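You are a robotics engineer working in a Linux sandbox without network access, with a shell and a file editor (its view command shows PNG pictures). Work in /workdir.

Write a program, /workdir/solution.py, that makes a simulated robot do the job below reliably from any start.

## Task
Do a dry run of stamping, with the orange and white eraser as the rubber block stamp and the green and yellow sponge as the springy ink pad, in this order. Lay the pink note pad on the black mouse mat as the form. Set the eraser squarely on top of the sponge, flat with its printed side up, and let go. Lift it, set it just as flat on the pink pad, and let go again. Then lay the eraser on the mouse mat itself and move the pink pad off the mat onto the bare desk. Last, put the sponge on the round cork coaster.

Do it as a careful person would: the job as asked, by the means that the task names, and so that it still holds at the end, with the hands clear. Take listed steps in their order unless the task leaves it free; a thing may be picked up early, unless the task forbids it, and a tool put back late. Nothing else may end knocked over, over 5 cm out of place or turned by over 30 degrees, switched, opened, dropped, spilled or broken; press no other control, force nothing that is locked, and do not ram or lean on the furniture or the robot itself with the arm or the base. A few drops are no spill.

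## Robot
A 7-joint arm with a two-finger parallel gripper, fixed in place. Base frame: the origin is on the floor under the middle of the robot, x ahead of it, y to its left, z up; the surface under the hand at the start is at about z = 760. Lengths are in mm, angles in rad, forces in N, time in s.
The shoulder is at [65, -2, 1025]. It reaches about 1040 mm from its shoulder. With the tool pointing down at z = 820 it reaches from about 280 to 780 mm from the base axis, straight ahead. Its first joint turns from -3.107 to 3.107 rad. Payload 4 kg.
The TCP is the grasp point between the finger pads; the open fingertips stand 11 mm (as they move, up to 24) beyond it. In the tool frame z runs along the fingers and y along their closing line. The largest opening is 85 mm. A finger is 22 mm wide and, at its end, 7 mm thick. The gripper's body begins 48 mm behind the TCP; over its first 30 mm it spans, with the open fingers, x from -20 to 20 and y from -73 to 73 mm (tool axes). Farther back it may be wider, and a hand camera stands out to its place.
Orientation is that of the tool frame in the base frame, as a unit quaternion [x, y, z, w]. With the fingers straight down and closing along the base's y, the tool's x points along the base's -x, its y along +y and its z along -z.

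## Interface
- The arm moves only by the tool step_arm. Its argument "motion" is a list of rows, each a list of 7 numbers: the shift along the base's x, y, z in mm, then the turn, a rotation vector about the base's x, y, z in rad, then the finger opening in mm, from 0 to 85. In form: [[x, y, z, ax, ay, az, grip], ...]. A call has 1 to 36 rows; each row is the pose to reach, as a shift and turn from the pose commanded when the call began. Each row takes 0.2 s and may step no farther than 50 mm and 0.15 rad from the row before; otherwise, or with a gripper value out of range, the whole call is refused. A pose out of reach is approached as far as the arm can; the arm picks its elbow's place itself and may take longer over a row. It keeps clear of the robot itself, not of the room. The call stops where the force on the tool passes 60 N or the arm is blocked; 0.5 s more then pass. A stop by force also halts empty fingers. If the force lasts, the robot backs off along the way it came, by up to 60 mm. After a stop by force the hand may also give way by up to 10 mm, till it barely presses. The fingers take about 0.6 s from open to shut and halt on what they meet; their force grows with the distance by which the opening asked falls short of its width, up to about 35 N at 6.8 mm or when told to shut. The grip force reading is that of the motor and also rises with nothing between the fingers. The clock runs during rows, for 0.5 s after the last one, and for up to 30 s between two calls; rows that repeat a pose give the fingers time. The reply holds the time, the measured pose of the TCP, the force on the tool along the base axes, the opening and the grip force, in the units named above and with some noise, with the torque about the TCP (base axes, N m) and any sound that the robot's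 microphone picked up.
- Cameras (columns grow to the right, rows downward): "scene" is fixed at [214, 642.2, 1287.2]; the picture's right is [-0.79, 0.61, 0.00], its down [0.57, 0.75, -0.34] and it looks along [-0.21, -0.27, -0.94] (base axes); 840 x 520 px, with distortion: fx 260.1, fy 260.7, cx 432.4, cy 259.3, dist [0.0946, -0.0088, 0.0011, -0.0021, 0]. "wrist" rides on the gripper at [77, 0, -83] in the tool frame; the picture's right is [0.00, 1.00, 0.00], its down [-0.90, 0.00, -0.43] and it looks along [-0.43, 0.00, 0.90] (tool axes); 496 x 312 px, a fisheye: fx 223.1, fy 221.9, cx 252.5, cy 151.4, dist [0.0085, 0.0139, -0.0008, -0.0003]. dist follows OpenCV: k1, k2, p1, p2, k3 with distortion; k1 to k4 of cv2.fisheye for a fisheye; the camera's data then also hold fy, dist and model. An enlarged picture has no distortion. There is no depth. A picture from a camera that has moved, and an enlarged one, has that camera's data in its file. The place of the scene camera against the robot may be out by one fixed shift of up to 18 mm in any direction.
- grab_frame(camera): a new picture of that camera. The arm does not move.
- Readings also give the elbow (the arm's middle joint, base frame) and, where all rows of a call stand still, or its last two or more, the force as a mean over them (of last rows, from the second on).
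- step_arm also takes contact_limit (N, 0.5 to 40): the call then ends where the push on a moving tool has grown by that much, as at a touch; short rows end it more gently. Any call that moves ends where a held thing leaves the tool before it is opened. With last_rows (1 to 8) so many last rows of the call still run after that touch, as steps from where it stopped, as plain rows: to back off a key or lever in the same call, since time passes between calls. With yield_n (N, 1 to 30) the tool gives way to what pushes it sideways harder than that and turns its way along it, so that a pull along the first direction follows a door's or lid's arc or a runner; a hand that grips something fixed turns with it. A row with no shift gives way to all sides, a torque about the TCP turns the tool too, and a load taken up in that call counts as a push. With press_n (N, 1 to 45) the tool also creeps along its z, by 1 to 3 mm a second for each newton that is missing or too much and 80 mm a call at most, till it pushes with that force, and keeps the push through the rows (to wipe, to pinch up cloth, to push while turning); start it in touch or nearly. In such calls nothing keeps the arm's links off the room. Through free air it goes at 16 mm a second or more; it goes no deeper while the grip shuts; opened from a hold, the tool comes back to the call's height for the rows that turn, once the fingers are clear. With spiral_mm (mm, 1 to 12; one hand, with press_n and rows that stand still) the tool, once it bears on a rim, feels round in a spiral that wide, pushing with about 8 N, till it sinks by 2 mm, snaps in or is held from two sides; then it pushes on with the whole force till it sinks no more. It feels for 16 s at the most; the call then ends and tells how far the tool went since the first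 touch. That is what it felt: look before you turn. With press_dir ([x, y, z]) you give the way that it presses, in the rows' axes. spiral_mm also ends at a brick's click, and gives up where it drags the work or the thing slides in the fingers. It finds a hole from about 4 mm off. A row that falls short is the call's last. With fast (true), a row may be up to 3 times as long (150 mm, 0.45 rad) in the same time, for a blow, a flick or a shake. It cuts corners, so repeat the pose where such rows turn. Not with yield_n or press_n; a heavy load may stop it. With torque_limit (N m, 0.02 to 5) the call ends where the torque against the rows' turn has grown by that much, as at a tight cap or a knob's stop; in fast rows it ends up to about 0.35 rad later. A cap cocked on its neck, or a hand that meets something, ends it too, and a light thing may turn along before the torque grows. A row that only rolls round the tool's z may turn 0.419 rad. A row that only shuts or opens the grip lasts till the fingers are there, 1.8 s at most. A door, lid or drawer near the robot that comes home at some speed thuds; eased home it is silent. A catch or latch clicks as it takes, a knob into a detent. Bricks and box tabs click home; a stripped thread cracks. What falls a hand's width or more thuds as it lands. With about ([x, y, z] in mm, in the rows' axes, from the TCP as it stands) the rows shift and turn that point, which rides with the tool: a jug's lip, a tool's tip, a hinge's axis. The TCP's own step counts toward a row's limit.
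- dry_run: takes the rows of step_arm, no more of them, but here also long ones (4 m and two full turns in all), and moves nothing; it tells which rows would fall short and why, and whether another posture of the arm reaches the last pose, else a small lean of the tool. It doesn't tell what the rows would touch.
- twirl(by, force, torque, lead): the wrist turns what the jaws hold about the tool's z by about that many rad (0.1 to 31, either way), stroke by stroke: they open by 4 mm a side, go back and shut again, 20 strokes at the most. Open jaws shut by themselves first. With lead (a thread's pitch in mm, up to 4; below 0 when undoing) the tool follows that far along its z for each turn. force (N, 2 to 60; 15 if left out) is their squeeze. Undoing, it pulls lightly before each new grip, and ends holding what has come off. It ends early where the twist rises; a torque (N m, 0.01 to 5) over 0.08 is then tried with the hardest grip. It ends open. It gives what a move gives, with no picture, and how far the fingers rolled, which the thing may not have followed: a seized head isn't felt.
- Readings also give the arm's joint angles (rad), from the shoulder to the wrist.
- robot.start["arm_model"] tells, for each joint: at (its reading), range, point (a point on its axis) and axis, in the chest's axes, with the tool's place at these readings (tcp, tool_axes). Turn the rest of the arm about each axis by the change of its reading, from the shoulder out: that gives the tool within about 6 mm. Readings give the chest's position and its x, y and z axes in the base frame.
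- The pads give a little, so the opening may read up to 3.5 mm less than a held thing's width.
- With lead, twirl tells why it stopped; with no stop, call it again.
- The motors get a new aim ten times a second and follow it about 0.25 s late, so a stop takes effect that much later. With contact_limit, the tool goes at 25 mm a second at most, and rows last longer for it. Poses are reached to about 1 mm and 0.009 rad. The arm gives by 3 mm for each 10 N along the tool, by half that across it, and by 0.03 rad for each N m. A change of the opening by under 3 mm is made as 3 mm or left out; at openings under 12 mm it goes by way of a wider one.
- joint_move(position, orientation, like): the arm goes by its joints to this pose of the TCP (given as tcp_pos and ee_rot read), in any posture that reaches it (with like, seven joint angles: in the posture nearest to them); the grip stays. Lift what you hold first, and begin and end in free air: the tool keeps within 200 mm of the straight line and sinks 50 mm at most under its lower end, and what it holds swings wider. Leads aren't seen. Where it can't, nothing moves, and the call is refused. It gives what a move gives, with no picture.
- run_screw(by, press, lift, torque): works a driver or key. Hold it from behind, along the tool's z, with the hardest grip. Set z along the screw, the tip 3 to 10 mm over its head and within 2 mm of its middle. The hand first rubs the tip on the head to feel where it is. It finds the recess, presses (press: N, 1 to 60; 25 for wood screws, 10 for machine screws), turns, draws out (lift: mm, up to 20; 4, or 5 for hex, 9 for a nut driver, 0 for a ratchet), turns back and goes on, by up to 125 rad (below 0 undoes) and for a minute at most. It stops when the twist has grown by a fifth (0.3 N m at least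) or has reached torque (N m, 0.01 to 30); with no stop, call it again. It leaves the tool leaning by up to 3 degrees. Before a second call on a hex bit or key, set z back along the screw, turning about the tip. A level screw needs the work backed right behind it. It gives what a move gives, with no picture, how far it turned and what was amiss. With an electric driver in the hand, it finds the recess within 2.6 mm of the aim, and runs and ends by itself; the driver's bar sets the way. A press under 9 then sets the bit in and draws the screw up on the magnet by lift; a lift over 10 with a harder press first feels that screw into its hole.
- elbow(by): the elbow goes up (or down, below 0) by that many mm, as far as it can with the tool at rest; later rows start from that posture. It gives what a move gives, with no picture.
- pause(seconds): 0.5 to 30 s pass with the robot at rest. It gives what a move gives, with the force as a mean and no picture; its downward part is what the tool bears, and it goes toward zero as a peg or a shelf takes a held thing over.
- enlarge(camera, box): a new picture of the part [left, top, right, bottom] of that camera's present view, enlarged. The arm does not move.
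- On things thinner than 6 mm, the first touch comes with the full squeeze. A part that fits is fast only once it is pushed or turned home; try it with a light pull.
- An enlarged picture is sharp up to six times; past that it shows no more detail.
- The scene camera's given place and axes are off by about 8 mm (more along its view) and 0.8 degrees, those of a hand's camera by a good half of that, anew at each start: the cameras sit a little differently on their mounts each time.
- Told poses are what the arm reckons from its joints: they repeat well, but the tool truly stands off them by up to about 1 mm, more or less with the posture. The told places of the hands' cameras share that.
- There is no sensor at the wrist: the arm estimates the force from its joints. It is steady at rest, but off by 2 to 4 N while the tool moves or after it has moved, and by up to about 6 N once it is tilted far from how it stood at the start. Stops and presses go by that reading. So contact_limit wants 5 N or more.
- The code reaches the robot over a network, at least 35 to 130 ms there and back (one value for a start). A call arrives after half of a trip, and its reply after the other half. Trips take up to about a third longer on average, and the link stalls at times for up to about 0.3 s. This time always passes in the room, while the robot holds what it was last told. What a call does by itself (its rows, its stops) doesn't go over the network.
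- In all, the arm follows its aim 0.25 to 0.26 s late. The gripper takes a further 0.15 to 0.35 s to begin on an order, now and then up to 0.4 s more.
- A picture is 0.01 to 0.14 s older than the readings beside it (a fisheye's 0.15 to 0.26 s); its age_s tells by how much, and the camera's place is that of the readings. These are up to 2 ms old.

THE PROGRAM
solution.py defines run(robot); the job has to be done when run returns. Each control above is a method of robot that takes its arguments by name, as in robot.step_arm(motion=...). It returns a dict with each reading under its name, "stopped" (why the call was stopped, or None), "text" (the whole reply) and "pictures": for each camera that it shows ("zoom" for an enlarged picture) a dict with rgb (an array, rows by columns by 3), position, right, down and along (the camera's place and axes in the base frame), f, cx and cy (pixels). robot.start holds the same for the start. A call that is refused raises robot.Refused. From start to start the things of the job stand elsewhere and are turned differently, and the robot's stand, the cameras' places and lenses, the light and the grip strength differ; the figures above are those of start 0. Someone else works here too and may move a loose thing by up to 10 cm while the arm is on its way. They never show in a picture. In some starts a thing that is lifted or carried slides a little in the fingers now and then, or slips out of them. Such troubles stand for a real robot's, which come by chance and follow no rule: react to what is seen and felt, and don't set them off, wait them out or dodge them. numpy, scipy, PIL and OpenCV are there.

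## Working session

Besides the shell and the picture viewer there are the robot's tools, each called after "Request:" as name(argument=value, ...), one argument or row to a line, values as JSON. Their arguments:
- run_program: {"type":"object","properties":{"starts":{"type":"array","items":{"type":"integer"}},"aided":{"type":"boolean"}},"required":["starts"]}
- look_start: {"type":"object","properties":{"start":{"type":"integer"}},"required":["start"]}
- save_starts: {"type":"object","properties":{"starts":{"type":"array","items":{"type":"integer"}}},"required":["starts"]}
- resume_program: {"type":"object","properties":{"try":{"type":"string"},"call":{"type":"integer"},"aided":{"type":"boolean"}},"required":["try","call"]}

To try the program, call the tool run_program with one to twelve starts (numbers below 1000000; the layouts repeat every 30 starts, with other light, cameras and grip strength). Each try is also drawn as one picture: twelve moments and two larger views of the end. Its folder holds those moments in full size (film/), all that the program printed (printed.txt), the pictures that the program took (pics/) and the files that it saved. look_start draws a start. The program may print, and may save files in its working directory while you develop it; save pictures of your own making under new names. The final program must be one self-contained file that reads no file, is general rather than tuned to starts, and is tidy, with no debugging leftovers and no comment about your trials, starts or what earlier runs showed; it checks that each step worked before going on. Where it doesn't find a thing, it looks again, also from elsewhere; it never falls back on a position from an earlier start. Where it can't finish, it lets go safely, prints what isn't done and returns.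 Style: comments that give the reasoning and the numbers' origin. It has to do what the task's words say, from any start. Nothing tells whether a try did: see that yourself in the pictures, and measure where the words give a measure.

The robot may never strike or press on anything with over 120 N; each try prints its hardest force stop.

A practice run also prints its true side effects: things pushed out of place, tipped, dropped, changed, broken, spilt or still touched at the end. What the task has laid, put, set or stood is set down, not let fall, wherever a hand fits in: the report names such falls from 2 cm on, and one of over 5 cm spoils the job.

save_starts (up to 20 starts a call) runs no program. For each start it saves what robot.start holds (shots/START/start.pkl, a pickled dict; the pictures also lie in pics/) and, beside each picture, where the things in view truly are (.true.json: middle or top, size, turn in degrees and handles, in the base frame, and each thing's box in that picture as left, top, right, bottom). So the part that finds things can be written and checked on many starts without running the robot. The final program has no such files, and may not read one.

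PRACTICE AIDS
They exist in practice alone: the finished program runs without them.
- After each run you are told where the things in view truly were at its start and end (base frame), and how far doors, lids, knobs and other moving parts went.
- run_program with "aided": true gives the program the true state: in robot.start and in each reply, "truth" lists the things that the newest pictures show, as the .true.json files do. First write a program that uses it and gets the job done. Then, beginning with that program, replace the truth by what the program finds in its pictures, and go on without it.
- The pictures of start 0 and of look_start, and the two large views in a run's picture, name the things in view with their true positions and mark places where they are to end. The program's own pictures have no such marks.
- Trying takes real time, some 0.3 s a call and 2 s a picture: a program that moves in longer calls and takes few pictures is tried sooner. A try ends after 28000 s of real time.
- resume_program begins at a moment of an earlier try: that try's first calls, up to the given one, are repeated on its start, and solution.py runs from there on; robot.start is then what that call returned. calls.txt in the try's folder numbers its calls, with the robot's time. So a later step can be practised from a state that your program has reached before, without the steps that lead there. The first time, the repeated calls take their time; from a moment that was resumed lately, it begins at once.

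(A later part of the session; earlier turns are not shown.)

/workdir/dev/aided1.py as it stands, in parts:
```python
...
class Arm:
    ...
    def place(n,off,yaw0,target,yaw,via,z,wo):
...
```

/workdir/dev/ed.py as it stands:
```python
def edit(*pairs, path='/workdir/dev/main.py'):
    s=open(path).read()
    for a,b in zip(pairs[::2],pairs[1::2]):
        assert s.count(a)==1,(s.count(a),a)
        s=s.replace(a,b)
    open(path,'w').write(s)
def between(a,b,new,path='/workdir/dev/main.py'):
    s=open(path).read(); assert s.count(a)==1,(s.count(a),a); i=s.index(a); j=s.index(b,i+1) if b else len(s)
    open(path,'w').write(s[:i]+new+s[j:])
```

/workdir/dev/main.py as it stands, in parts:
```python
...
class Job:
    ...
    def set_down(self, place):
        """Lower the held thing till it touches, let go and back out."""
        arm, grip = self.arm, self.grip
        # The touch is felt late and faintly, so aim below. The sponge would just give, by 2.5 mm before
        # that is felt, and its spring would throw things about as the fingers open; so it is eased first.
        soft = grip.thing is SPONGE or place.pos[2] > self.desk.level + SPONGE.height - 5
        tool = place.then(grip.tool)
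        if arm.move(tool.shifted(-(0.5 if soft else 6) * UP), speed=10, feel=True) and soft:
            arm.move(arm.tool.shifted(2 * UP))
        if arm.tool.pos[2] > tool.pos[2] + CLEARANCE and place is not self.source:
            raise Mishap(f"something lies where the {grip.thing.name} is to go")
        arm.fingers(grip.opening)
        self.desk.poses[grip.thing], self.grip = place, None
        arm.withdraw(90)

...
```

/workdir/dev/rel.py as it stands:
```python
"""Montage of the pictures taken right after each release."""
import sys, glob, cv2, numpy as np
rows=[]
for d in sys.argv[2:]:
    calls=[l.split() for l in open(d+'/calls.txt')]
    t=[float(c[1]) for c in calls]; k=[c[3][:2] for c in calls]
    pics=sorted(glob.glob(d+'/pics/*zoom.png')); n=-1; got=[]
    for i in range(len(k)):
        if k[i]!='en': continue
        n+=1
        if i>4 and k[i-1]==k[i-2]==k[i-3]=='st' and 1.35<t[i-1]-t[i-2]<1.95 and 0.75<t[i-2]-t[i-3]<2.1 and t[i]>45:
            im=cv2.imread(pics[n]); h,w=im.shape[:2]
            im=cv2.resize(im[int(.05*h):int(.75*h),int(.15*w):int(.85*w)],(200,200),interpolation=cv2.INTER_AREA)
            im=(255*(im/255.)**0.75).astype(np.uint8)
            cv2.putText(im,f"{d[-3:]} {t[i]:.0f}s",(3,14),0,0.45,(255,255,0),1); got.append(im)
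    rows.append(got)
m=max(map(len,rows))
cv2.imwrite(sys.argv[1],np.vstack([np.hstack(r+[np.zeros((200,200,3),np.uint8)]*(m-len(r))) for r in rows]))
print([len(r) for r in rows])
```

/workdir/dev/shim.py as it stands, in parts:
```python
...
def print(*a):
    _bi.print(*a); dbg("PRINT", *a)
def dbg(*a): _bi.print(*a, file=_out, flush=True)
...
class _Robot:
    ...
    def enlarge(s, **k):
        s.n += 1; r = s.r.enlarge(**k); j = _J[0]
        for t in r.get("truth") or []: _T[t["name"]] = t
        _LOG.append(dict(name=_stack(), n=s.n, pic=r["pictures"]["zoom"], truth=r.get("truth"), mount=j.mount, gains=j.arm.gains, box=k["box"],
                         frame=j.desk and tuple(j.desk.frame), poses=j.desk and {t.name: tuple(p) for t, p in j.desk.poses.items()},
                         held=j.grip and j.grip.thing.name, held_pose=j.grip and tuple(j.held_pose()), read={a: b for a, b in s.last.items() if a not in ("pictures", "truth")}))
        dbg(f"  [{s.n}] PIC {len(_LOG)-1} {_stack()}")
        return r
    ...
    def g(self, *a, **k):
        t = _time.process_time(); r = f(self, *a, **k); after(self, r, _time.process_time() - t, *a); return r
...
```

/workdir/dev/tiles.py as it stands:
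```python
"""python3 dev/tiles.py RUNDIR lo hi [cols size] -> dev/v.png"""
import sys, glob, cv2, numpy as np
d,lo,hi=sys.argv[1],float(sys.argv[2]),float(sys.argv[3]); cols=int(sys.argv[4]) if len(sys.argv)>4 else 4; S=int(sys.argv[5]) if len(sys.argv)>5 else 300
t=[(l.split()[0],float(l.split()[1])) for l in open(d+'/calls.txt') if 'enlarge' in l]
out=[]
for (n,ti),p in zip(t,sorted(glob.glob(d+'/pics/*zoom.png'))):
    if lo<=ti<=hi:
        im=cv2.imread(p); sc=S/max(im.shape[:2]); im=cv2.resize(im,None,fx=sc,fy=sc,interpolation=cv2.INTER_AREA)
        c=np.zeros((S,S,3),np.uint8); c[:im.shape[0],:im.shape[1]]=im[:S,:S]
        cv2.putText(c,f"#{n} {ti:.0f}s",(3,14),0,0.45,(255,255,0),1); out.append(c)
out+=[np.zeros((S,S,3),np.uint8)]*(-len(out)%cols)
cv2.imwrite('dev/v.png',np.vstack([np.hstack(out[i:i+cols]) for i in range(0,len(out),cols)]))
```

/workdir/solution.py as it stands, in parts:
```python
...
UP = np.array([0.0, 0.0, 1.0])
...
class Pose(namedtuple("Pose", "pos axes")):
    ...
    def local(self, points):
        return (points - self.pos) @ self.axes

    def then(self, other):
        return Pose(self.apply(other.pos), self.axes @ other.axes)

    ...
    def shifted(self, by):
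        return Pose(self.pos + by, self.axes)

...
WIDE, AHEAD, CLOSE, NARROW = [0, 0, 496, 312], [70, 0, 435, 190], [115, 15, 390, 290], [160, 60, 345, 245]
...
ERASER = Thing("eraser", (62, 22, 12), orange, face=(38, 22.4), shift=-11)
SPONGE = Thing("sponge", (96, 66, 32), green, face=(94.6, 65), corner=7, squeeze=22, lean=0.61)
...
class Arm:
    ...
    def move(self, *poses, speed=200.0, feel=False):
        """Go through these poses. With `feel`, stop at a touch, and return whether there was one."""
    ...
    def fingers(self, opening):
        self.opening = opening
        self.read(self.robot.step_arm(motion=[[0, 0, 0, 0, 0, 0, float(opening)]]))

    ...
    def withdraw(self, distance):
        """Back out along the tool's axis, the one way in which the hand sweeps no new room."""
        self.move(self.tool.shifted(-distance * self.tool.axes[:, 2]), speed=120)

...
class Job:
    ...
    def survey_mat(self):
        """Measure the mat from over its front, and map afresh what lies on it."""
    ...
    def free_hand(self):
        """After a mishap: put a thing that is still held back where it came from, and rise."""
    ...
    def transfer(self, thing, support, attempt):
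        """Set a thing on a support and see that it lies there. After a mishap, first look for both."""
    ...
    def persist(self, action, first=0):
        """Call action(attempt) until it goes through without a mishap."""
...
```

View /workdir/dev/v.png

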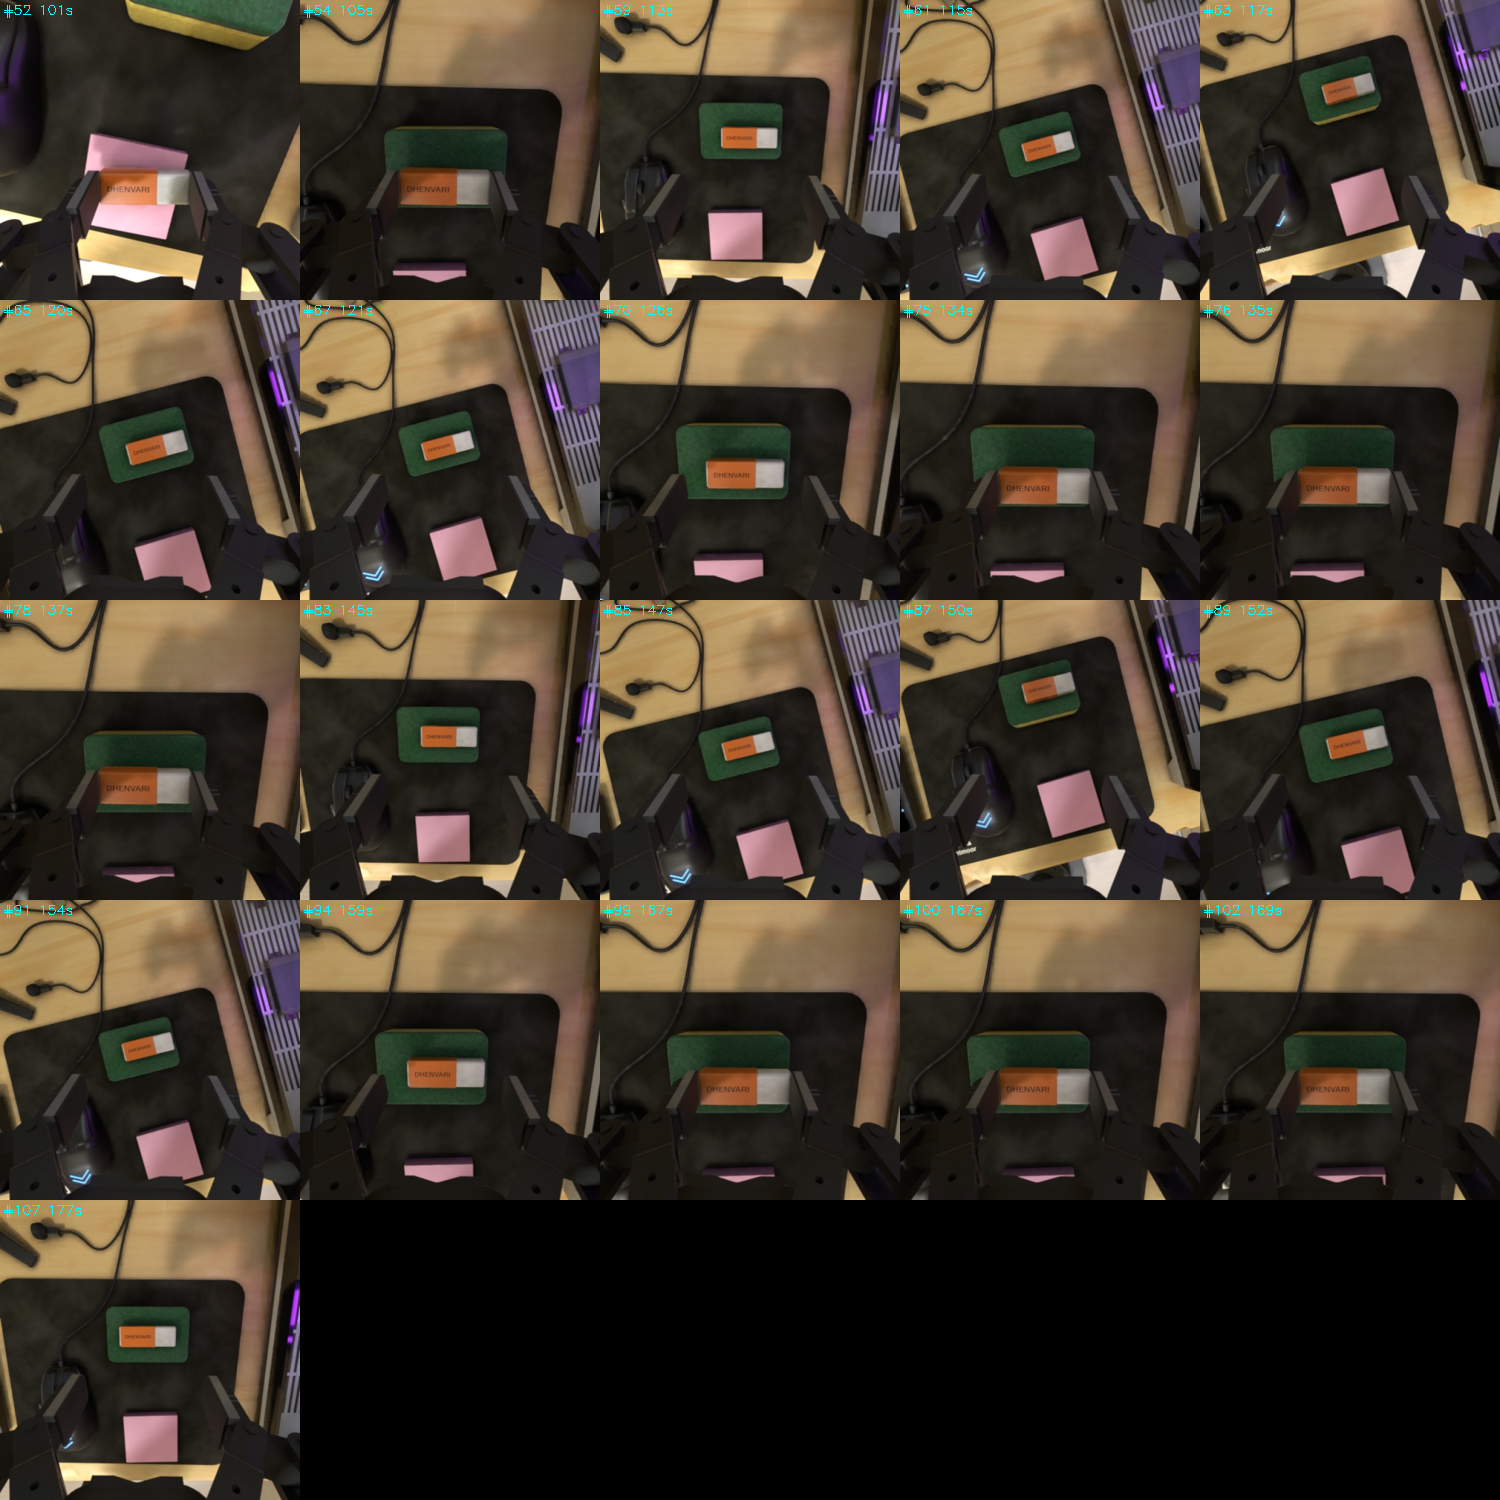

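```bash
cd /workdir && cat dev/shim.py; cat dev/build.py
```

```text
# ======== development shim (not part of the final program) ========
import pickle as _pickle, builtins as _bi, time as _time, traceback as _tb, sys as _sys
_out = open("out.txt", "w"); _LOG = []; _T = {}; _J = [None]
def print(*a):
    _bi.print(*a); dbg("PRINT", *a)
def dbg(*a): _bi.print(*a, file=_out, flush=True)
def _stack():
    f = _sys._getframe(2); n = []
    while f:
        if f.f_code.co_name in ("sight_pad","calibrate","survey","survey_mat","find","look_over","pick","bring","carry","set_down","transfer","free_hand","holds_good","roll"): n.append(f.f_code.co_name)
        f = f.f_back
    return "/".join(n[::-1][-2:])
_NAMES = {"note pad":"sticky notes","eraser":"eraser","sponge":"sponge","mouse mat":"mouse mat","coaster":"coaster"}
class _Robot:
    def __init__(s, r): s.r = r; s.start = r.start; s.Refused = r.Refused; s.n = 0; s.last = r.start
    def step_arm(s, **k):
        s.n += 1; r = s.r.step_arm(**k); s.last = r
        dbg(f"  [{s.n}] t={r['clock']:.0f} {_stack()} rows={len(k['motion'])} z={r['tcp_pos'][2]} w={r['grip_width']} f={r['grip_force']} F={r['ft_force']} q={np.round(r['joint angles'],1).tolist()}", r["stopped"] or "")
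        return r
    def elbow(s, **k):
        s.n += 1; t = s.last['clock']; q = s.last['joint angles']; r = s.r.elbow(**k); s.last = r
        dbg(f"  [{s.n}] ELBOW dt={r['clock']-t:.1f} {np.round(q,1)} -> {np.round(r['joint angles'],1)}", r["stopped"] or ""); return r
    def joint_move(s, **k):
        s.n += 1; t = s.last['clock']; q = s.last['joint angles']; r = s.r.joint_move(**k); s.last = r
        dbg(f"  [{s.n}] JOINT_MOVE dt={r['clock']-t:.1f} {np.round(q,1)} -> {np.round(r['joint angles'],1)}", r["stopped"] or ""); return r
    def enlarge(s, **k):
        s.n += 1; r = s.r.enlarge(**k); j = _J[0]
        for t in r.get("truth") or []: _T[t["name"]] = t
        _LOG.append(dict(name=_stack(), n=s.n, pic=r["pictures"]["zoom"], truth=r.get("truth"), mount=j.mount, gains=j.arm.gains, box=k["box"],
                         frame=j.desk and tuple(j.desk.frame), poses=j.desk and {t.name: tuple(p) for t, p in j.desk.poses.items()},
                         held=j.grip and j.grip.thing.name, held_pose=j.grip and tuple(j.held_pose()), read={a: b for a, b in s.last.items() if a not in ("pictures", "truth")}))
        dbg(f"  [{s.n}] PIC {len(_LOG)-1} {_stack()}")
        return r
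def _wrapm(cls, name, after):
    f = getattr(cls, name)
    def g(self, *a, **k):
        t = _time.process_time(); r = f(self, *a, **k); after(self, r, _time.process_time() - t, *a); return r
    setattr(cls, name, g)
def _err(th, p):
    t = _T.get(_NAMES[th.name])
    return "" if not t else f" err={np.round(p.pos + [0,0,th.height/2] - t['centre'],1)} tilt={t.get('tilt')}"
def _uv(d, p): return f"{np.round(d.frame.local(p.pos))} yaw={np.degrees(wrap(p.yaw-d.frame.yaw)):.0f}"
_wrapm(Desk, "see_things", lambda d, r, t, *a: dbg(f"      sees ({t:.1f}s)", "; ".join(f"{th.name} {_uv(d, d.poses[th])}{_err(th, d.poses[th])}" for th in r)))
_wrapm(Desk, "see_coaster", lambda d, r, t, *a: dbg("      coaster", r, r and _uv(d, d.poses[COASTER]) + _err(COASTER, d.poses[COASTER])))
_wrapm(Job, "plan", lambda j, r, t, *a: dbg(f"    plan ({t:.1f}s) {a[0].name}->{a[1].name} width={r[0].width} lean={np.arctan2(r[0].tool.axes[2,0],-r[0].tool.axes[2,2]):.2f} toolyaw={np.degrees(wrap(r[1].then(r[0].tool).yaw-j.desk.frame.yaw)):.0f} place={_uv(j.desk, r[1])} stretch={stretch(r[1].then(r[0].tool)):.0f}"))
_wrapm(Job, "calibrate", lambda j, r, t, *a: dbg("    mount", np.round(j.mount[:3], 1), np.round(np.degrees(j.mount[3:]), 2), "level", r.pos[2].round(1), _err(PAD, r)))
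_MAPS = []
_wrapm(Desk, "route", lambda d, r, t, *a: _MAPS.append(dict(n=len(_LOG), name=a[0].name, h=np.minimum(d.heights(without=(a[0],)), 255).astype(np.uint8), path=np.column_stack(d.cells(r)))))
_init = Job.__init__
def _i(self, robot): _init(self, robot); _J[0] = self
Job.__init__ = _i
_run = run
def run(robot):
    try: _run(_Robot(robot))
    except Exception: dbg(_tb.format_exc()); _bi.print(_tb.format_exc()[-600:])
    finally:
        j = _J[0]
        if j.desk and MAT in j.desk.poses: _MAPS.append(dict(n=len(_LOG), name="end", h=np.minimum(j.desk.heights(), 255).astype(np.uint8), path=np.zeros((0, 2), int)))
        _pickle.dump(_LOG, open("log.pkl", "wb")); _pickle.dump(_MAPS, open("maps.pkl", "wb"))
import sys
src=open('/workdir/dev/main.py').read()
if len(sys.argv)<2 or sys.argv[1]!='final': src+=open('/workdir/dev/shim.py').read()+'\n'+'\n'.join(sys.argv[1:])+'\n'
compile(src,'solution.py','exec'); open('/workdir/solution.py','w').write(src)
```

```bash
cd /workdir && cat > dev/probe_sd.py <<'EOF'
def _tr(j, tag):
    r = j.arm.robot.r.enlarge(camera="wrist", box=CLOSE)
    T = {t["name"]: t for t in r["truth"]}
    fr = j.desk.frame
    def L(n): return np.round(fr.local(np.array(T[n]["centre"], float)), 1).tolist() if n in T else None
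    dbg("   @@", tag, "sponge", L("sponge"), "eraser", L("eraser"), "tilt", T.get("eraser", {}).get("tilt"), "tcp", np.round(fr.local(j.arm.tool.pos), 1).tolist(), "w", j.arm.width)
def _sd(self, place):
    arm, grip = self.arm, self.grip
    tool = place.then(grip.tool)
    _tr(self, "above")
    for dz in (6, 3, 1.5, 0.5, -0.5):
        t = arm.move(tool.shifted(dz * UP), speed=10, feel=True)
        _tr(self, f"dz={dz} {t}")
        if t:
            arm.move(arm.tool.shifted(2 * UP)); _tr(self, "eased"); break
    arm.fingers(grip.opening)
    _tr(self, "opened")
    self.desk.poses[grip.thing], self.grip = place, None
    arm.withdraw(15)
    _tr(self, "back15")
    arm.withdraw(75)
    _tr(self, "back90")
Job.set_down = _sd
_plan = Job.plan
Job.plan = lambda self, thing, support, grips: _plan(self, thing, support, [g for g in grips if g.width > 50] if thing is ERASER else grips)
def _run(robot):
    job = Job(robot)
    job.persist(job.survey)
    job.survey_mat()
    for k in range(3):
        try: job.transfer(ERASER, SPONGE, 0 if k == 0 else 1)
        except Mishap as m: print(m); job.free_hand()
EOF
python3 dev/build.py "$(cat dev/probe_sd.py)"
```

```text
(no output)
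```

Request:
run_program(
  starts=[175,156],
  aided=true,
)

```text
start 175: the program ran to its end; ended at 165 s after 128 calls; force stops 0; side effects: none; picture: runs/036_start175/film.png
truly, at the start (base frame, mm): sticky notes middle [350.0, 421.0, 765.0], turned -45.0 degrees; mouse mat middle [611.0, 339.0, 761.0], turned -46.0 degrees; eraser middle [262.0, 484.0, 766.0], turned 10.0 degrees; sponge middle [700.0, 346.0, 779.0]; plywood desk top [601.0, 530.0, 760.0], turned -45.0 degrees; coaster middle [56.0, 769.0, 763.0], turned -48.0 degrees; number pad dot key middle [420.0, 443.0, 785.0], slid to -0.0 (shut 0.0, open 4.0); number pad zero key middle [400.0, 463.0, 785.0], slid to -0.0 (shut 0.0, open 4.0); number pad enter key middle [440.0, 436.0, 786.0], slid to -0.0 (shut 0.0, open 4.0); right key middle [376.0, 486.0, 785.0], slid to -0.0 (shut 0.0, open 4.0); number pad three key middle [433.0, 456.0, 786.0], slid to -0.0 (shut 0.0, open 4.0); number pad two key middle [420.0, 470.0, 786.0], slid to -0.0 (shut 0.0, open 4.0); down key middle [362.0, 499.0, 785.0], slid to -0.0 (shut 0.0, open 4.0); number pad one key middle [406.0, 483.0, 786.0], slid to -0.0 (shut 0.0, open 4.0); left key middle [349.0, 513.0, 785.0], slid to -0.0 (shut 0.0, open 4.0); up key middle [375.0, 513.0, 786.0], slid to -0.0 (shut 0.0, open 4.0)
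truly, at the end (base frame, mm): sticky notes middle [350.0, 421.0, 765.0], turned -45.0 degrees; mouse mat middle [611.0, 339.0, 761.0], turned -46.0 degrees; eraser middle [700.0, 348.0, 801.0], turned -46.0 degrees; sponge middle [702.0, 345.0, 779.0]; plywood desk top [601.0, 530.0, 760.0], turned -45.0 degrees; coaster middle [56.0, 769.0, 763.0], turned -48.0 degrees; right mouse button middle [565.0, 380.0, 789.0], slid to -0.0 (shut 0.0, open 1.0); computer glass door middle [834.0, 295.0, 996.0], turned to 0.0 degrees (shut 0.0, open 48.0); scroll wheel middle [554.0, 390.0, 786.0], turned to -0.0 degrees (shut 0.0, open 360.0); left mouse button middle [542.0, 400.0, 789.0], slid to -0.0 (shut 0.0, open 1.0); computer mouse middle [533.0, 364.0, 783.0], turned -45.0 degrees; forward thumb button middle [517.0, 394.0, 784.0], slid to -0.0 (shut 0.0, open 1.0); back thumb button middle [506.0, 382.0, 784.0], slid to -0.0 (shut 0.0, open 1.0); clip microphone middle [688.0, 531.0, 769.0], turned -45.0 degrees; dust filter tray middle [894.0, 230.0, 775.0], slid to 0.0 (shut 0.0, open 190.0); lock key middle [504.0, 501.0, 791.0], slid to -0.0 (shut 0.0, open 4.0)
truly, parts that move: number pad dot key slides from 0 (shut) to 4 (open) mm: -0 at the start, -0 to -0 on the way, -0 at the end; number pad zero key slides from 0 (shut) to 4 (open) mm: -0 at the start, -0 to -0 on the way, -0 at the end; number pad enter key slides from 0 (shut) to 4 (open) mm: -0 at the start, -0 to -0 on the way, -0 at the end; right key slides from 0 (shut) to 4 (open) mm: -0 at the start, -0 to -0 on the way, -0 at the end; number pad three key slides from 0 (shut) to 4 (open) mm: -0 at the start, -0 to -0 on the way, -0 at the end; number pad two key slides from 0 (shut) to 4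 (open) mm: -0 at the start, -0 to -0 on the way, -0 at the end; down key slides from 0 (shut) to 4 (open) mm: -0 at the start, -0 to -0 on the way, -0 at the end; number pad one key slides from 0 (shut) to 4 (open) mm: -0 at the start, -0 to -0 on the way, -0 at the end

start 156: the program ran to its end; ended at 182 s after 134 calls; force stops 0; side effects: none; picture: runs/036_start156/film.png
truly, at the start (base frame, mm): sticky notes middle [350.0, 421.0, 765.0], turned -45.0 degrees; mouse mat middle [611.0, 339.0, 761.0], turned -46.0 degrees; eraser middle [80.0, 656.0, 766.0], turned -53.0 degrees; sponge middle [700.0, 347.0, 779.0]; plywood desk top [601.0, 531.0, 760.0], turned -45.0 degrees; coaster middle [95.0, 781.0, 763.0], turned -45.0 degrees; second alt key middle [279.0, 581.0, 785.0], slid to -0.0 (shut 0.0, open 4.0); fn key middle [296.0, 565.0, 785.0], slid to -0.0 (shut 0.0, open 4.0); menu key middle [313.0, 548.0, 785.0], slid to -0.0 (shut 0.0, open 4.0); second ctrl key middle [330.0, 531.0, 785.0], slid to -0.0 (shut 0.0, open 4.0); space key middle [228.0, 631.0, 785.0], slid to -0.0 (shut 0.0, open 4.0); left key middle [348.0, 513.0, 785.0], slid to -0.0 (shut 0.0, open 4.0); dot key middle [294.0, 593.0, 786.0], slid to -0.0 (shut 0.0, open 4.0); slash key middle [307.0, 580.0, 786.0], slid to -0.0 (shut 0.0, open 4.0); comma key middle [280.0, 607.0, 786.0], slid to -0.0 (shut 0.0, open 4.0); m key middle [266.0, 620.0, 786.0], slid to -0.0 (shut 0.0, open 4.0)
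truly, at the end (base frame, mm): sticky notes middle [350.0, 421.0, 765.0], turned -45.0 degrees; mouse mat middle [611.0, 339.0, 761.0], turned -46.0 degrees; eraser middle [689.0, 357.0, 801.0], turned -45.0 degrees; sponge middle [692.0, 355.0, 779.0]; plywood desk top [601.0, 531.0, 760.0], turned -45.0 degrees; coaster middle [95.0, 781.0, 763.0], turned -45.0 degrees; right mouse button middle [565.0, 380.0, 789.0], slid to -0.0 (shut 0.0, open 1.0); scroll wheel middle [553.0, 390.0, 786.0], turned to -0.0 degrees (shut 0.0, open 360.0); left mouse button middle [542.0, 400.0, 789.0], slid to -0.0 (shut 0.0, open 1.0); monitor power button middle [706.0, 518.0, 945.0], slid to -0.0 (shut 0.0, open 2.0); computer glass door middle [834.0, 296.0, 996.0], turned to 0.0 degrees (shut 0.0, open 48.0); computer mouse middle [533.0, 365.0, 783.0], turned -45.0 degrees; forward thumb button middle [517.0, 394.0, 784.0], slid to -0.0 (shut 0.0, open 1.0); back thumb button middle [506.0, 382.0, 784.0], slid to -0.0 (shut 0.0, open 1.0); clip microphone middle [688.0, 531.0, 769.0], turned -45.0 degrees; lock key middle [504.0, 501.0, 791.0], slid to -0.0 (shut 0.0, open 4.0)
truly, parts that move: second alt key slides from 0 (shut) to 4 (open) mm: -0 at the start, -0 to -0 on the way, -0 at the end; fn key slides from 0 (shut) to 4 (open) mm: -0 at the start, -0 to -0 on the way, -0 at the end; menu key slides from 0 (shut) to 4 (open) mm: -0 at the start, -0 to -0 on the way, -0 at the end; second ctrl key slides from 0 (shut) to 4 (open) mm: -0 at the start, -0 to -0 on the way, -0 at the end; space key slides from 0 (shut) to 4 (open) mm: -0 at the start, -0 to -0 on the way, -0 at the end; left key slides from 0 (shut) to 4 (open) mm: -0 at the start, -0 to -0 on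 the way, -0 at the end; dot key slides from 0 (shut) to 4 (open) mm: -0 at the start, -0 to -0 on the way, -0 at the end; slash key slides from 0 (shut) to 4 (open) mm: -0 at the start, -0 to -0 on the way, -0 at the end
the eraser does not lie as it should on the sponge
```

```bash
cd /workdir && for r in runs/036_*; do echo $r; grep -E "@@|plan|PRINT" $r/out.txt | cut -c1-170; done
```

```text
runs/036_start156
    plan (0.2s) eraser->sponge width=62.0 lean=0.25 toolyaw=90 place=[300. 234.  35.] yaw=-0 stretch=658
    plan (0.2s) eraser->sponge width=62.0 lean=0.25 toolyaw=90 place=[300. 234.  35.] yaw=-0 stretch=658
    plan (0.2s) eraser->sponge width=62.0 lean=0.25 toolyaw=90 place=[300. 234.  35.] yaw=-0 stretch=658
   @@ above sponge [302.7, 233.9, 18.7] eraser [300.6, 234.7, 54.7] tilt 0 tcp [300.1, 231.5, 70.5] w 62.1
   @@ dz=6 False sponge [302.7, 233.9, 18.7] eraser [300.6, 234.7, 45.7] tilt 0 tcp [300.9, 230.8, 61.8] w 62.1
   @@ dz=3 False sponge [302.7, 233.9, 18.7] eraser [299.9, 235.4, 43.7] tilt 0 tcp [299.7, 231.3, 59.6] w 62.1
   @@ dz=1.5 False sponge [302.7, 233.9, 18.7] eraser [299.9, 235.4, 41.7] tilt 0 tcp [299.7, 231.2, 57.7] w 62.1
   @@ dz=0.5 False sponge [302.7, 233.9, 18.7] eraser [300.6, 234.7, 40.7] tilt 1 tcp [300.2, 231.3, 57.2] w 62.1
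   @@ dz=-0.5 False sponge [303.4, 233.2, 18.7] eraser [299.9, 235.4, 40.7] tilt 0 tcp [300.2, 231.3, 56.3] w 62.1
   @@ opened sponge [303.4, 233.2, 18.7] eraser [299.2, 234.7, 40.7] tilt 0 tcp [300.2, 231.3, 56.3] w 78.0
   @@ back15 sponge [303.4, 233.2, 18.7] eraser [299.2, 234.7, 40.7] tilt 0 tcp [300.1, 227.7, 70.3] w 78.0
   @@ back90 sponge [303.4, 233.2, 18.7] eraser [299.2, 234.7, 40.7] tilt 0 tcp [300.5, 208.6, 143.3] w 78.0
    plan (0.3s) eraser->sponge width=62.0 lean=0.25 toolyaw=90 place=[303. 234.  35.] yaw=-0 stretch=659
    plan (0.2s) eraser->sponge width=62.0 lean=0.25 toolyaw=89 place=[303. 235.  35.] yaw=-1 stretch=660
    plan (0.2s) eraser->sponge width=62.0 lean=0.25 toolyaw=89 place=[303. 235.  35.] yaw=-1 stretch=660
   @@ above sponge [303.4, 233.2, 18.7] eraser [304.2, 233.9, 54.7] tilt 0 tcp [303.9, 231.7, 70.5] w 62.1
   @@ dz=6 False sponge [303.4, 233.2, 18.7] eraser [302.7, 232.5, 45.7] tilt 0 tcp [302.7, 231.1, 62.1] w 62.1
   @@ dz=3 False sponge [303.4, 233.2, 18.7] eraser [302.7, 233.9, 43.7] tilt 0 tcp [303.1, 232.0, 59.5] w 62.1
   @@ dz=1.5 False sponge [303.4, 233.2, 18.7] eraser [304.2, 233.9, 41.7] tilt 0 tcp [304.0, 231.7, 58.3] w 62.1
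   @@ dz=0.5 False sponge [303.4, 233.2, 18.7] eraser [302.7, 233.9, 40.7] tilt 1 tcp [303.0, 231.8, 56.8] w 62.1
   @@ dz=-0.5 False sponge [294.3, 234.0, 18.7] eraser [303.4, 233.2, 40.7] tilt 0 tcp [303.4, 231.5, 56.4] w 62.1
   @@ opened sponge [289.3, 233.4, 18.7] eraser [304.1, 232.5, 40.7] tilt 0 tcp [302.6, 231.2, 55.5] w 78.3
   @@ back15 sponge [289.3, 233.4, 18.7] eraser [304.1, 232.5, 40.7] tilt 0 tcp [303.2, 227.3, 70.2] w 78.3
   @@ back90 sponge [289.3, 233.4, 18.7] eraser [304.1, 232.5, 40.7] tilt 0 tcp [302.4, 208.5, 142.6] w 78.3
PRINT the eraser does not lie as it should on the sponge
    plan (0.2s) eraser->sponge width=62.0 lean=0.25 toolyaw=90 place=[289. 234.  35.] yaw=-0 stretch=654
    plan (0.2s) eraser->sponge width=62.0 lean=0.25 toolyaw=90 place=[289. 234.  35.] yaw=-0 stretch=655
    plan (0.2s) eraser->sponge width=62.0 lean=0.25 toolyaw=90 place=[289. 234.  35.] yaw=-0 stretch=655
   @@ above sponge [289.3, 233.4, 18.7] eraser [289.3, 234.8, 54.7] tilt 0 tcp [289.5, 232.2, 70.6] w 62.1
   @@ dz=6 False sponge [289.3, 233.4, 18.7] eraser [290.0, 234.1, 45.7] tilt 0 tcp [289.8, 231.5, 62.0] w 62.1
   @@ dz=3 False sponge [289.3, 233.4, 18.7] eraser [288.6, 234.1, 43.7] tilt 0 tcp [288.8, 231.5, 59.4] w 62.1
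   @@ dz=1.5 False sponge [289.3, 233.4, 18.7] eraser [289.3, 233.4, 41.7] tilt 0 tcp [289.8, 231.2, 58.4] w 62.1
   @@ dz=0.5 False sponge [289.3, 233.4, 18.7] eraser [288.6, 234.1, 40.7] tilt 0 tcp [288.8, 231.7, 56.6] w 62.1
   @@ dz=-0.5 False sponge [291.4, 234.1, 18.7] eraser [289.3, 233.4, 40.7] tilt 0 tcp [289.3, 231.4, 56.8] w 62.1
   @@ opened sponge [291.4, 234.1, 18.7] eraser [287.9, 233.4, 40.7] tilt 0 tcp [289.6, 231.2, 56.4] w 78.0
   @@ back15 sponge [291.4, 234.1, 18.7] eraser [287.9, 233.4, 40.7] tilt 0 tcp [289.6, 227.5, 70.8] w 78.0
   @@ back90 sponge [291.4, 234.1, 18.7] eraser [287.9, 233.4, 40.7] tilt 0 tcp [289.8, 208.9, 143.0] w 78.0
runs/036_start175
    plan (0.2s) eraser->sponge width=62.0 lean=0.25 toolyaw=90 place=[300. 237.  35.] yaw=-0 stretch=655
    plan (0.2s) eraser->sponge width=62.0 lean=0.25 toolyaw=90 place=[300. 237.  35.] yaw=-0 stretch=655
    plan (0.2s) eraser->sponge width=62.0 lean=0.25 toolyaw=90 place=[300. 237.  35.] yaw=-0 stretch=655
   @@ above sponge [300.2, 239.8, 18.9] eraser [300.2, 237.0, 54.9] tilt 1 tcp [299.6, 234.5, 70.4] w 61.9
   @@ dz=6 False sponge [300.2, 239.8, 18.9] eraser [300.2, 237.0, 46.9] tilt 1 tcp [299.5, 234.6, 62.7] w 61.9
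   @@ dz=3 False sponge [300.2, 239.8, 18.9] eraser [300.9, 236.3, 43.9] tilt 0 tcp [299.8, 233.6, 60.0] w 61.9
   @@ dz=1.5 False sponge [300.2, 239.8, 18.9] eraser [300.9, 237.7, 41.9] tilt 0 tcp [299.4, 235.0, 57.4] w 61.9
   @@ dz=0.5 False sponge [300.2, 239.8, 18.9] eraser [300.9, 236.3, 40.9] tilt 1 tcp [300.0, 234.0, 56.7] w 61.9
   @@ dz=-0.5 False sponge [299.5, 240.6, 18.9] eraser [300.2, 237.0, 40.9] tilt 1 tcp [299.5, 235.2, 56.5] w 61.9
   @@ opened sponge [299.5, 240.6, 18.9] eraser [300.2, 237.0, 40.9] tilt 0 tcp [299.4, 235.0, 56.0] w 78.0
   @@ back15 sponge [299.5, 240.6, 18.9] eraser [300.2, 237.0, 40.9] tilt 0 tcp [299.5, 231.0, 70.8] w 78.0
   @@ back90 sponge [299.5, 240.6, 18.9] eraser [300.2, 237.0, 40.9] tilt 0 tcp [299.0, 212.5, 143.2] w 78.0
    plan (0.2s) eraser->sponge width=62.0 lean=0.25 toolyaw=90 place=[298. 240.  35.] yaw=-0 stretch=657
    plan (0.2s) eraser->sponge width=62.0 lean=0.25 toolyaw=90 place=[298. 240.  35.] yaw=-0 stretch=657
    plan (0.2s) eraser->sponge width=62.0 lean=0.25 toolyaw=90 place=[298. 240.  35.] yaw=-0 stretch=657
   @@ above sponge [299.5, 240.6, 18.9] eraser [298.8, 239.8, 54.9] tilt 0 tcp [298.5, 236.7, 70.4] w 61.9
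   @@ dz=6 False sponge [299.5, 240.6, 18.9] eraser [298.8, 239.8, 46.9] tilt 0 tcp [298.2, 237.2, 62.9] w 61.9
   @@ dz=3 False sponge [299.5, 240.6, 18.9] eraser [298.8, 239.8, 43.9] tilt 0 tcp [298.1, 236.7, 58.9] w 61.9
   @@ dz=1.5 False sponge [299.5, 240.6, 18.9] eraser [299.5, 240.6, 42.9] tilt 0 tcp [298.6, 237.2, 58.2] w 61.9
   @@ dz=0.5 False sponge [299.5, 240.6, 18.9] eraser [299.5, 239.1, 40.9] tilt 0 tcp [298.0, 236.5, 57.0] w 61.9
   @@ dz=-0.5 False sponge [300.9, 240.6, 18.9] eraser [299.5, 239.1, 40.9] tilt 0 tcp [298.9, 236.3, 56.0] w 61.9
   @@ opened sponge [300.9, 240.6, 18.9] eraser [299.5, 240.6, 40.9] tilt 0 tcp [298.8, 237.3, 56.0] w 78.0
   @@ back15 sponge [300.9, 240.6, 18.9] eraser [299.5, 240.6, 40.9] tilt 0 tcp [299.0, 233.1, 70.1] w 78.0
   @@ back90 sponge [300.9, 240.6, 18.9] eraser [299.5, 240.6, 40.9] tilt 0 tcp [299.0, 214.8, 142.8] w 78.0
    plan (0.2s) eraser->sponge width=62.0 lean=0.25 toolyaw=89 place=[300. 240.  35.] yaw=-1 stretch=658
    plan (0.2s) eraser->sponge width=62.0 lean=0.25 toolyaw=89 place=[300. 240.  35.] yaw=-1 stretch=658
    plan (0.2s) eraser->sponge width=62.0 lean=0.25 toolyaw=89 place=[300. 240.  35.] yaw=-1 stretch=658
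   @@ above sponge [301.6, 239.9, 18.9] eraser [301.6, 241.3, 54.9] tilt 1 tcp [300.3, 237.9, 70.4] w 61.9
   @@ dz=6 False sponge [301.6, 239.9, 18.9] eraser [300.9, 240.6, 47.9] tilt 1 tcp [300.3, 237.8, 63.2] w 61.9
   @@ dz=3 False sponge [301.6, 239.9, 18.9] eraser [300.9, 240.6, 43.9] tilt 1 tcp [299.7, 237.1, 59.4] w 61.9
   @@ dz=1.5 False sponge [301.6, 239.9, 18.9] eraser [300.2, 241.3, 41.9] tilt 1 tcp [299.8, 238.1, 58.0] w 61.9
   @@ dz=0.5 False sponge [301.6, 239.9, 18.9] eraser [300.9, 240.6, 40.9] tilt 1 tcp [300.0, 237.1, 57.1] w 61.9
   @@ dz=-0.5 False sponge [301.6, 239.9, 18.9] eraser [300.9, 240.6, 40.9] tilt 1 tcp [300.1, 237.4, 56.1] w 61.9
   @@ opened sponge [302.3, 240.6, 18.9] eraser [298.8, 241.3, 40.9] tilt 0 tcp [300.2, 237.0, 54.9] w 78.0
   @@ back15 sponge [302.3, 240.6, 18.9] eraser [298.8, 241.3, 40.9] tilt 0 tcp [300.6, 233.8, 69.7] w 78.0
   @@ back90 sponge [302.3, 240.6, 18.9] eraser [298.8, 241.3, 40.9] tilt 0 tcp [299.4, 214.6, 142.2] w 78.0
```

```bash
cd /workdir && python3 - <<'EOF'
import sys; sys.path.insert(0,'dev')
from ed import edit
edit("""        # The touch is felt late and faintly, so aim below. The sponge would just give, by 2.5 mm before
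        # that is felt, and its spring would throw things about as the fingers open; so it is eased first.
""","""        # The touch is felt late and faintly, so aim below. The sponge would give by 2.5 mm before that is
        # felt, and it creeps sideways under the least press; so aim a hair short, and ease off after a touch.
""")
edit("tool.shifted(-(0.5 if soft else 6) * UP)","tool.shifted((0.8 if soft else -6) * UP)")
EOF
cat runs/027_start152/printed.txt; head -45 runs/027_start152/calls.txt | tr '\n' ';'; python3 dev/tiles.py runs/027_start152 0 75 5 300
```

```text
Mishap: the note pad did not lie still while the camera was calibrated
Done.
1 2.0 s step_arm;2 3.3 s elbow;3 8.6 s step_arm;4 8.7 s enlarge;5 10.3 s elbow;6 12.2 s step_arm;7 12.3 s enlarge;8 13.3 s elbow;9 19.9 s step_arm;10 19.9 s enlarge;11 26.1 s step_arm;12 26.2 s enlarge;13 29.1 s elbow;14 32.8 s step_arm;15 32.9 s enlarge;16 35.0 s step_arm;17 38.7 s step_arm;18 40.4 s step_arm;19 41.8 s step_arm;20 41.8 s enlarge;21 44.9 s step_arm;22 46.8 s step_arm;23 46.9 s enlarge;24 48.3 s step_arm;25 48.4 s enlarge;26 52.5 s step_arm;27 52.6 s enlarge;28 58.8 s step_arm;29 58.8 s enlarge;30 61.9 s elbow;31 65.7 s step_arm;32 65.7 s enlarge;33 67.4 s step_arm;34 71.2 s step_arm;35 72.9 s step_arm;36 74.3 s step_arm;37 74.3 s enlarge;38 76.3 s step_arm;39 76.4 s enlarge;40 77.3 s elbow;41 78.7 s step_arm;42 78.7 s enlarge;43 79.0 s enlarge;44 80.4 s elbow;45 84.0 s step_arm;
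```

View /workdir/dev/v.png

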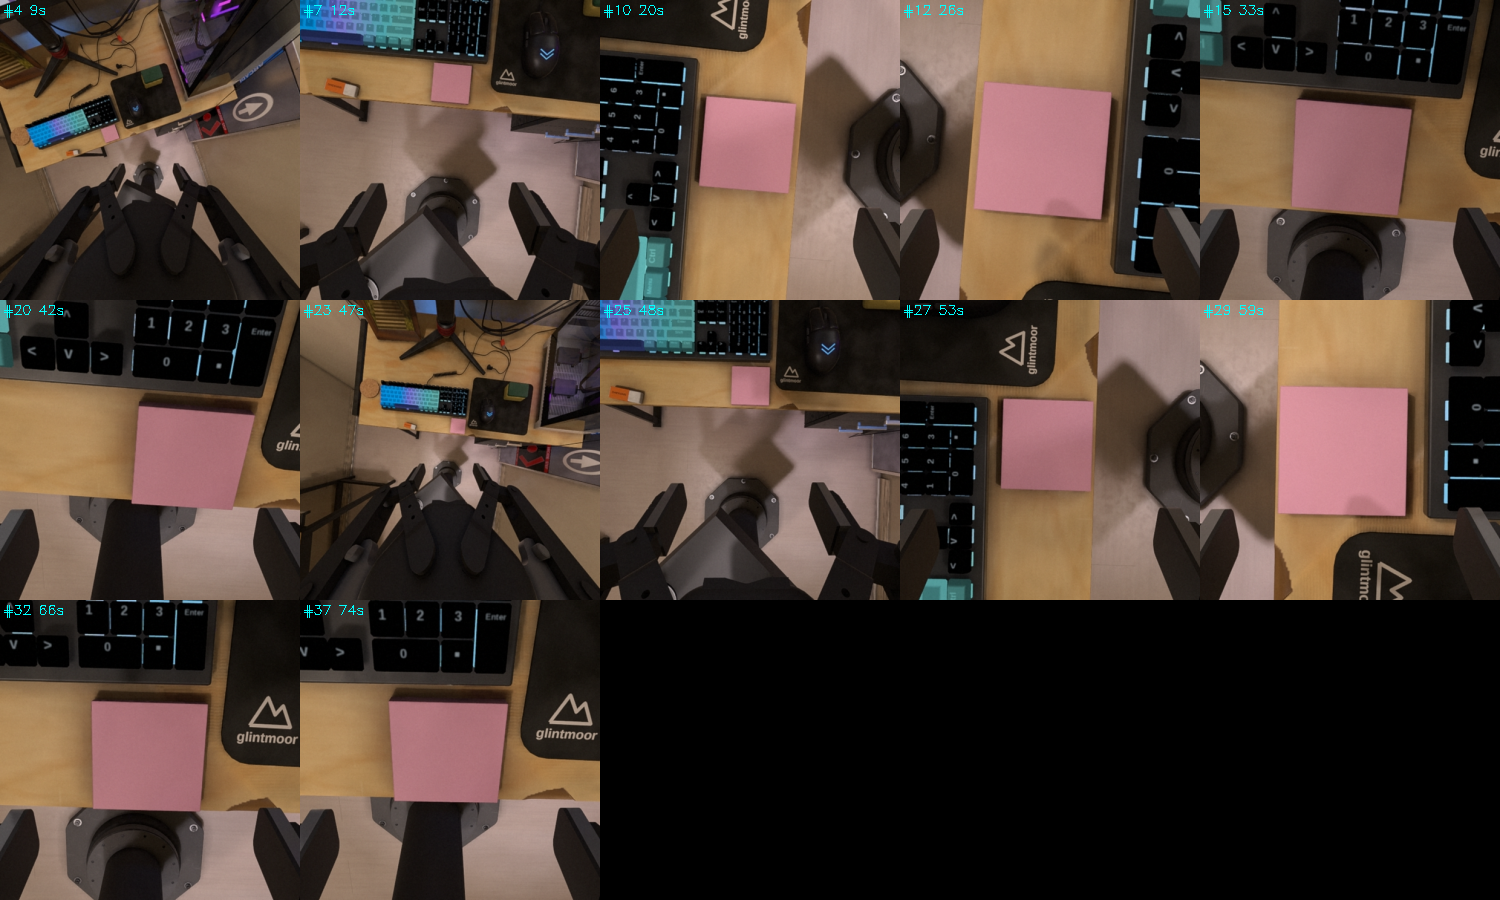

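```bash
cd /workdir && python3 dev/build.py final && awk 'length>120' solution.py | wc -l && md5sum solution.py && cp solution.py dev/final_037.py; sed -i 's/1.35<t\[i-1\]-t\[i-2\]<1.95/1.75<t[i-1]-t[i-2]<2.3/' dev/rel.py; python3 dev/rel.py dev/v.png runs/035_start16[4-9]
```

```text
0
319f836fba8ded8f1aba9e37a848e660  solution.py
[6, 7, 6, 5, 6, 6]
```

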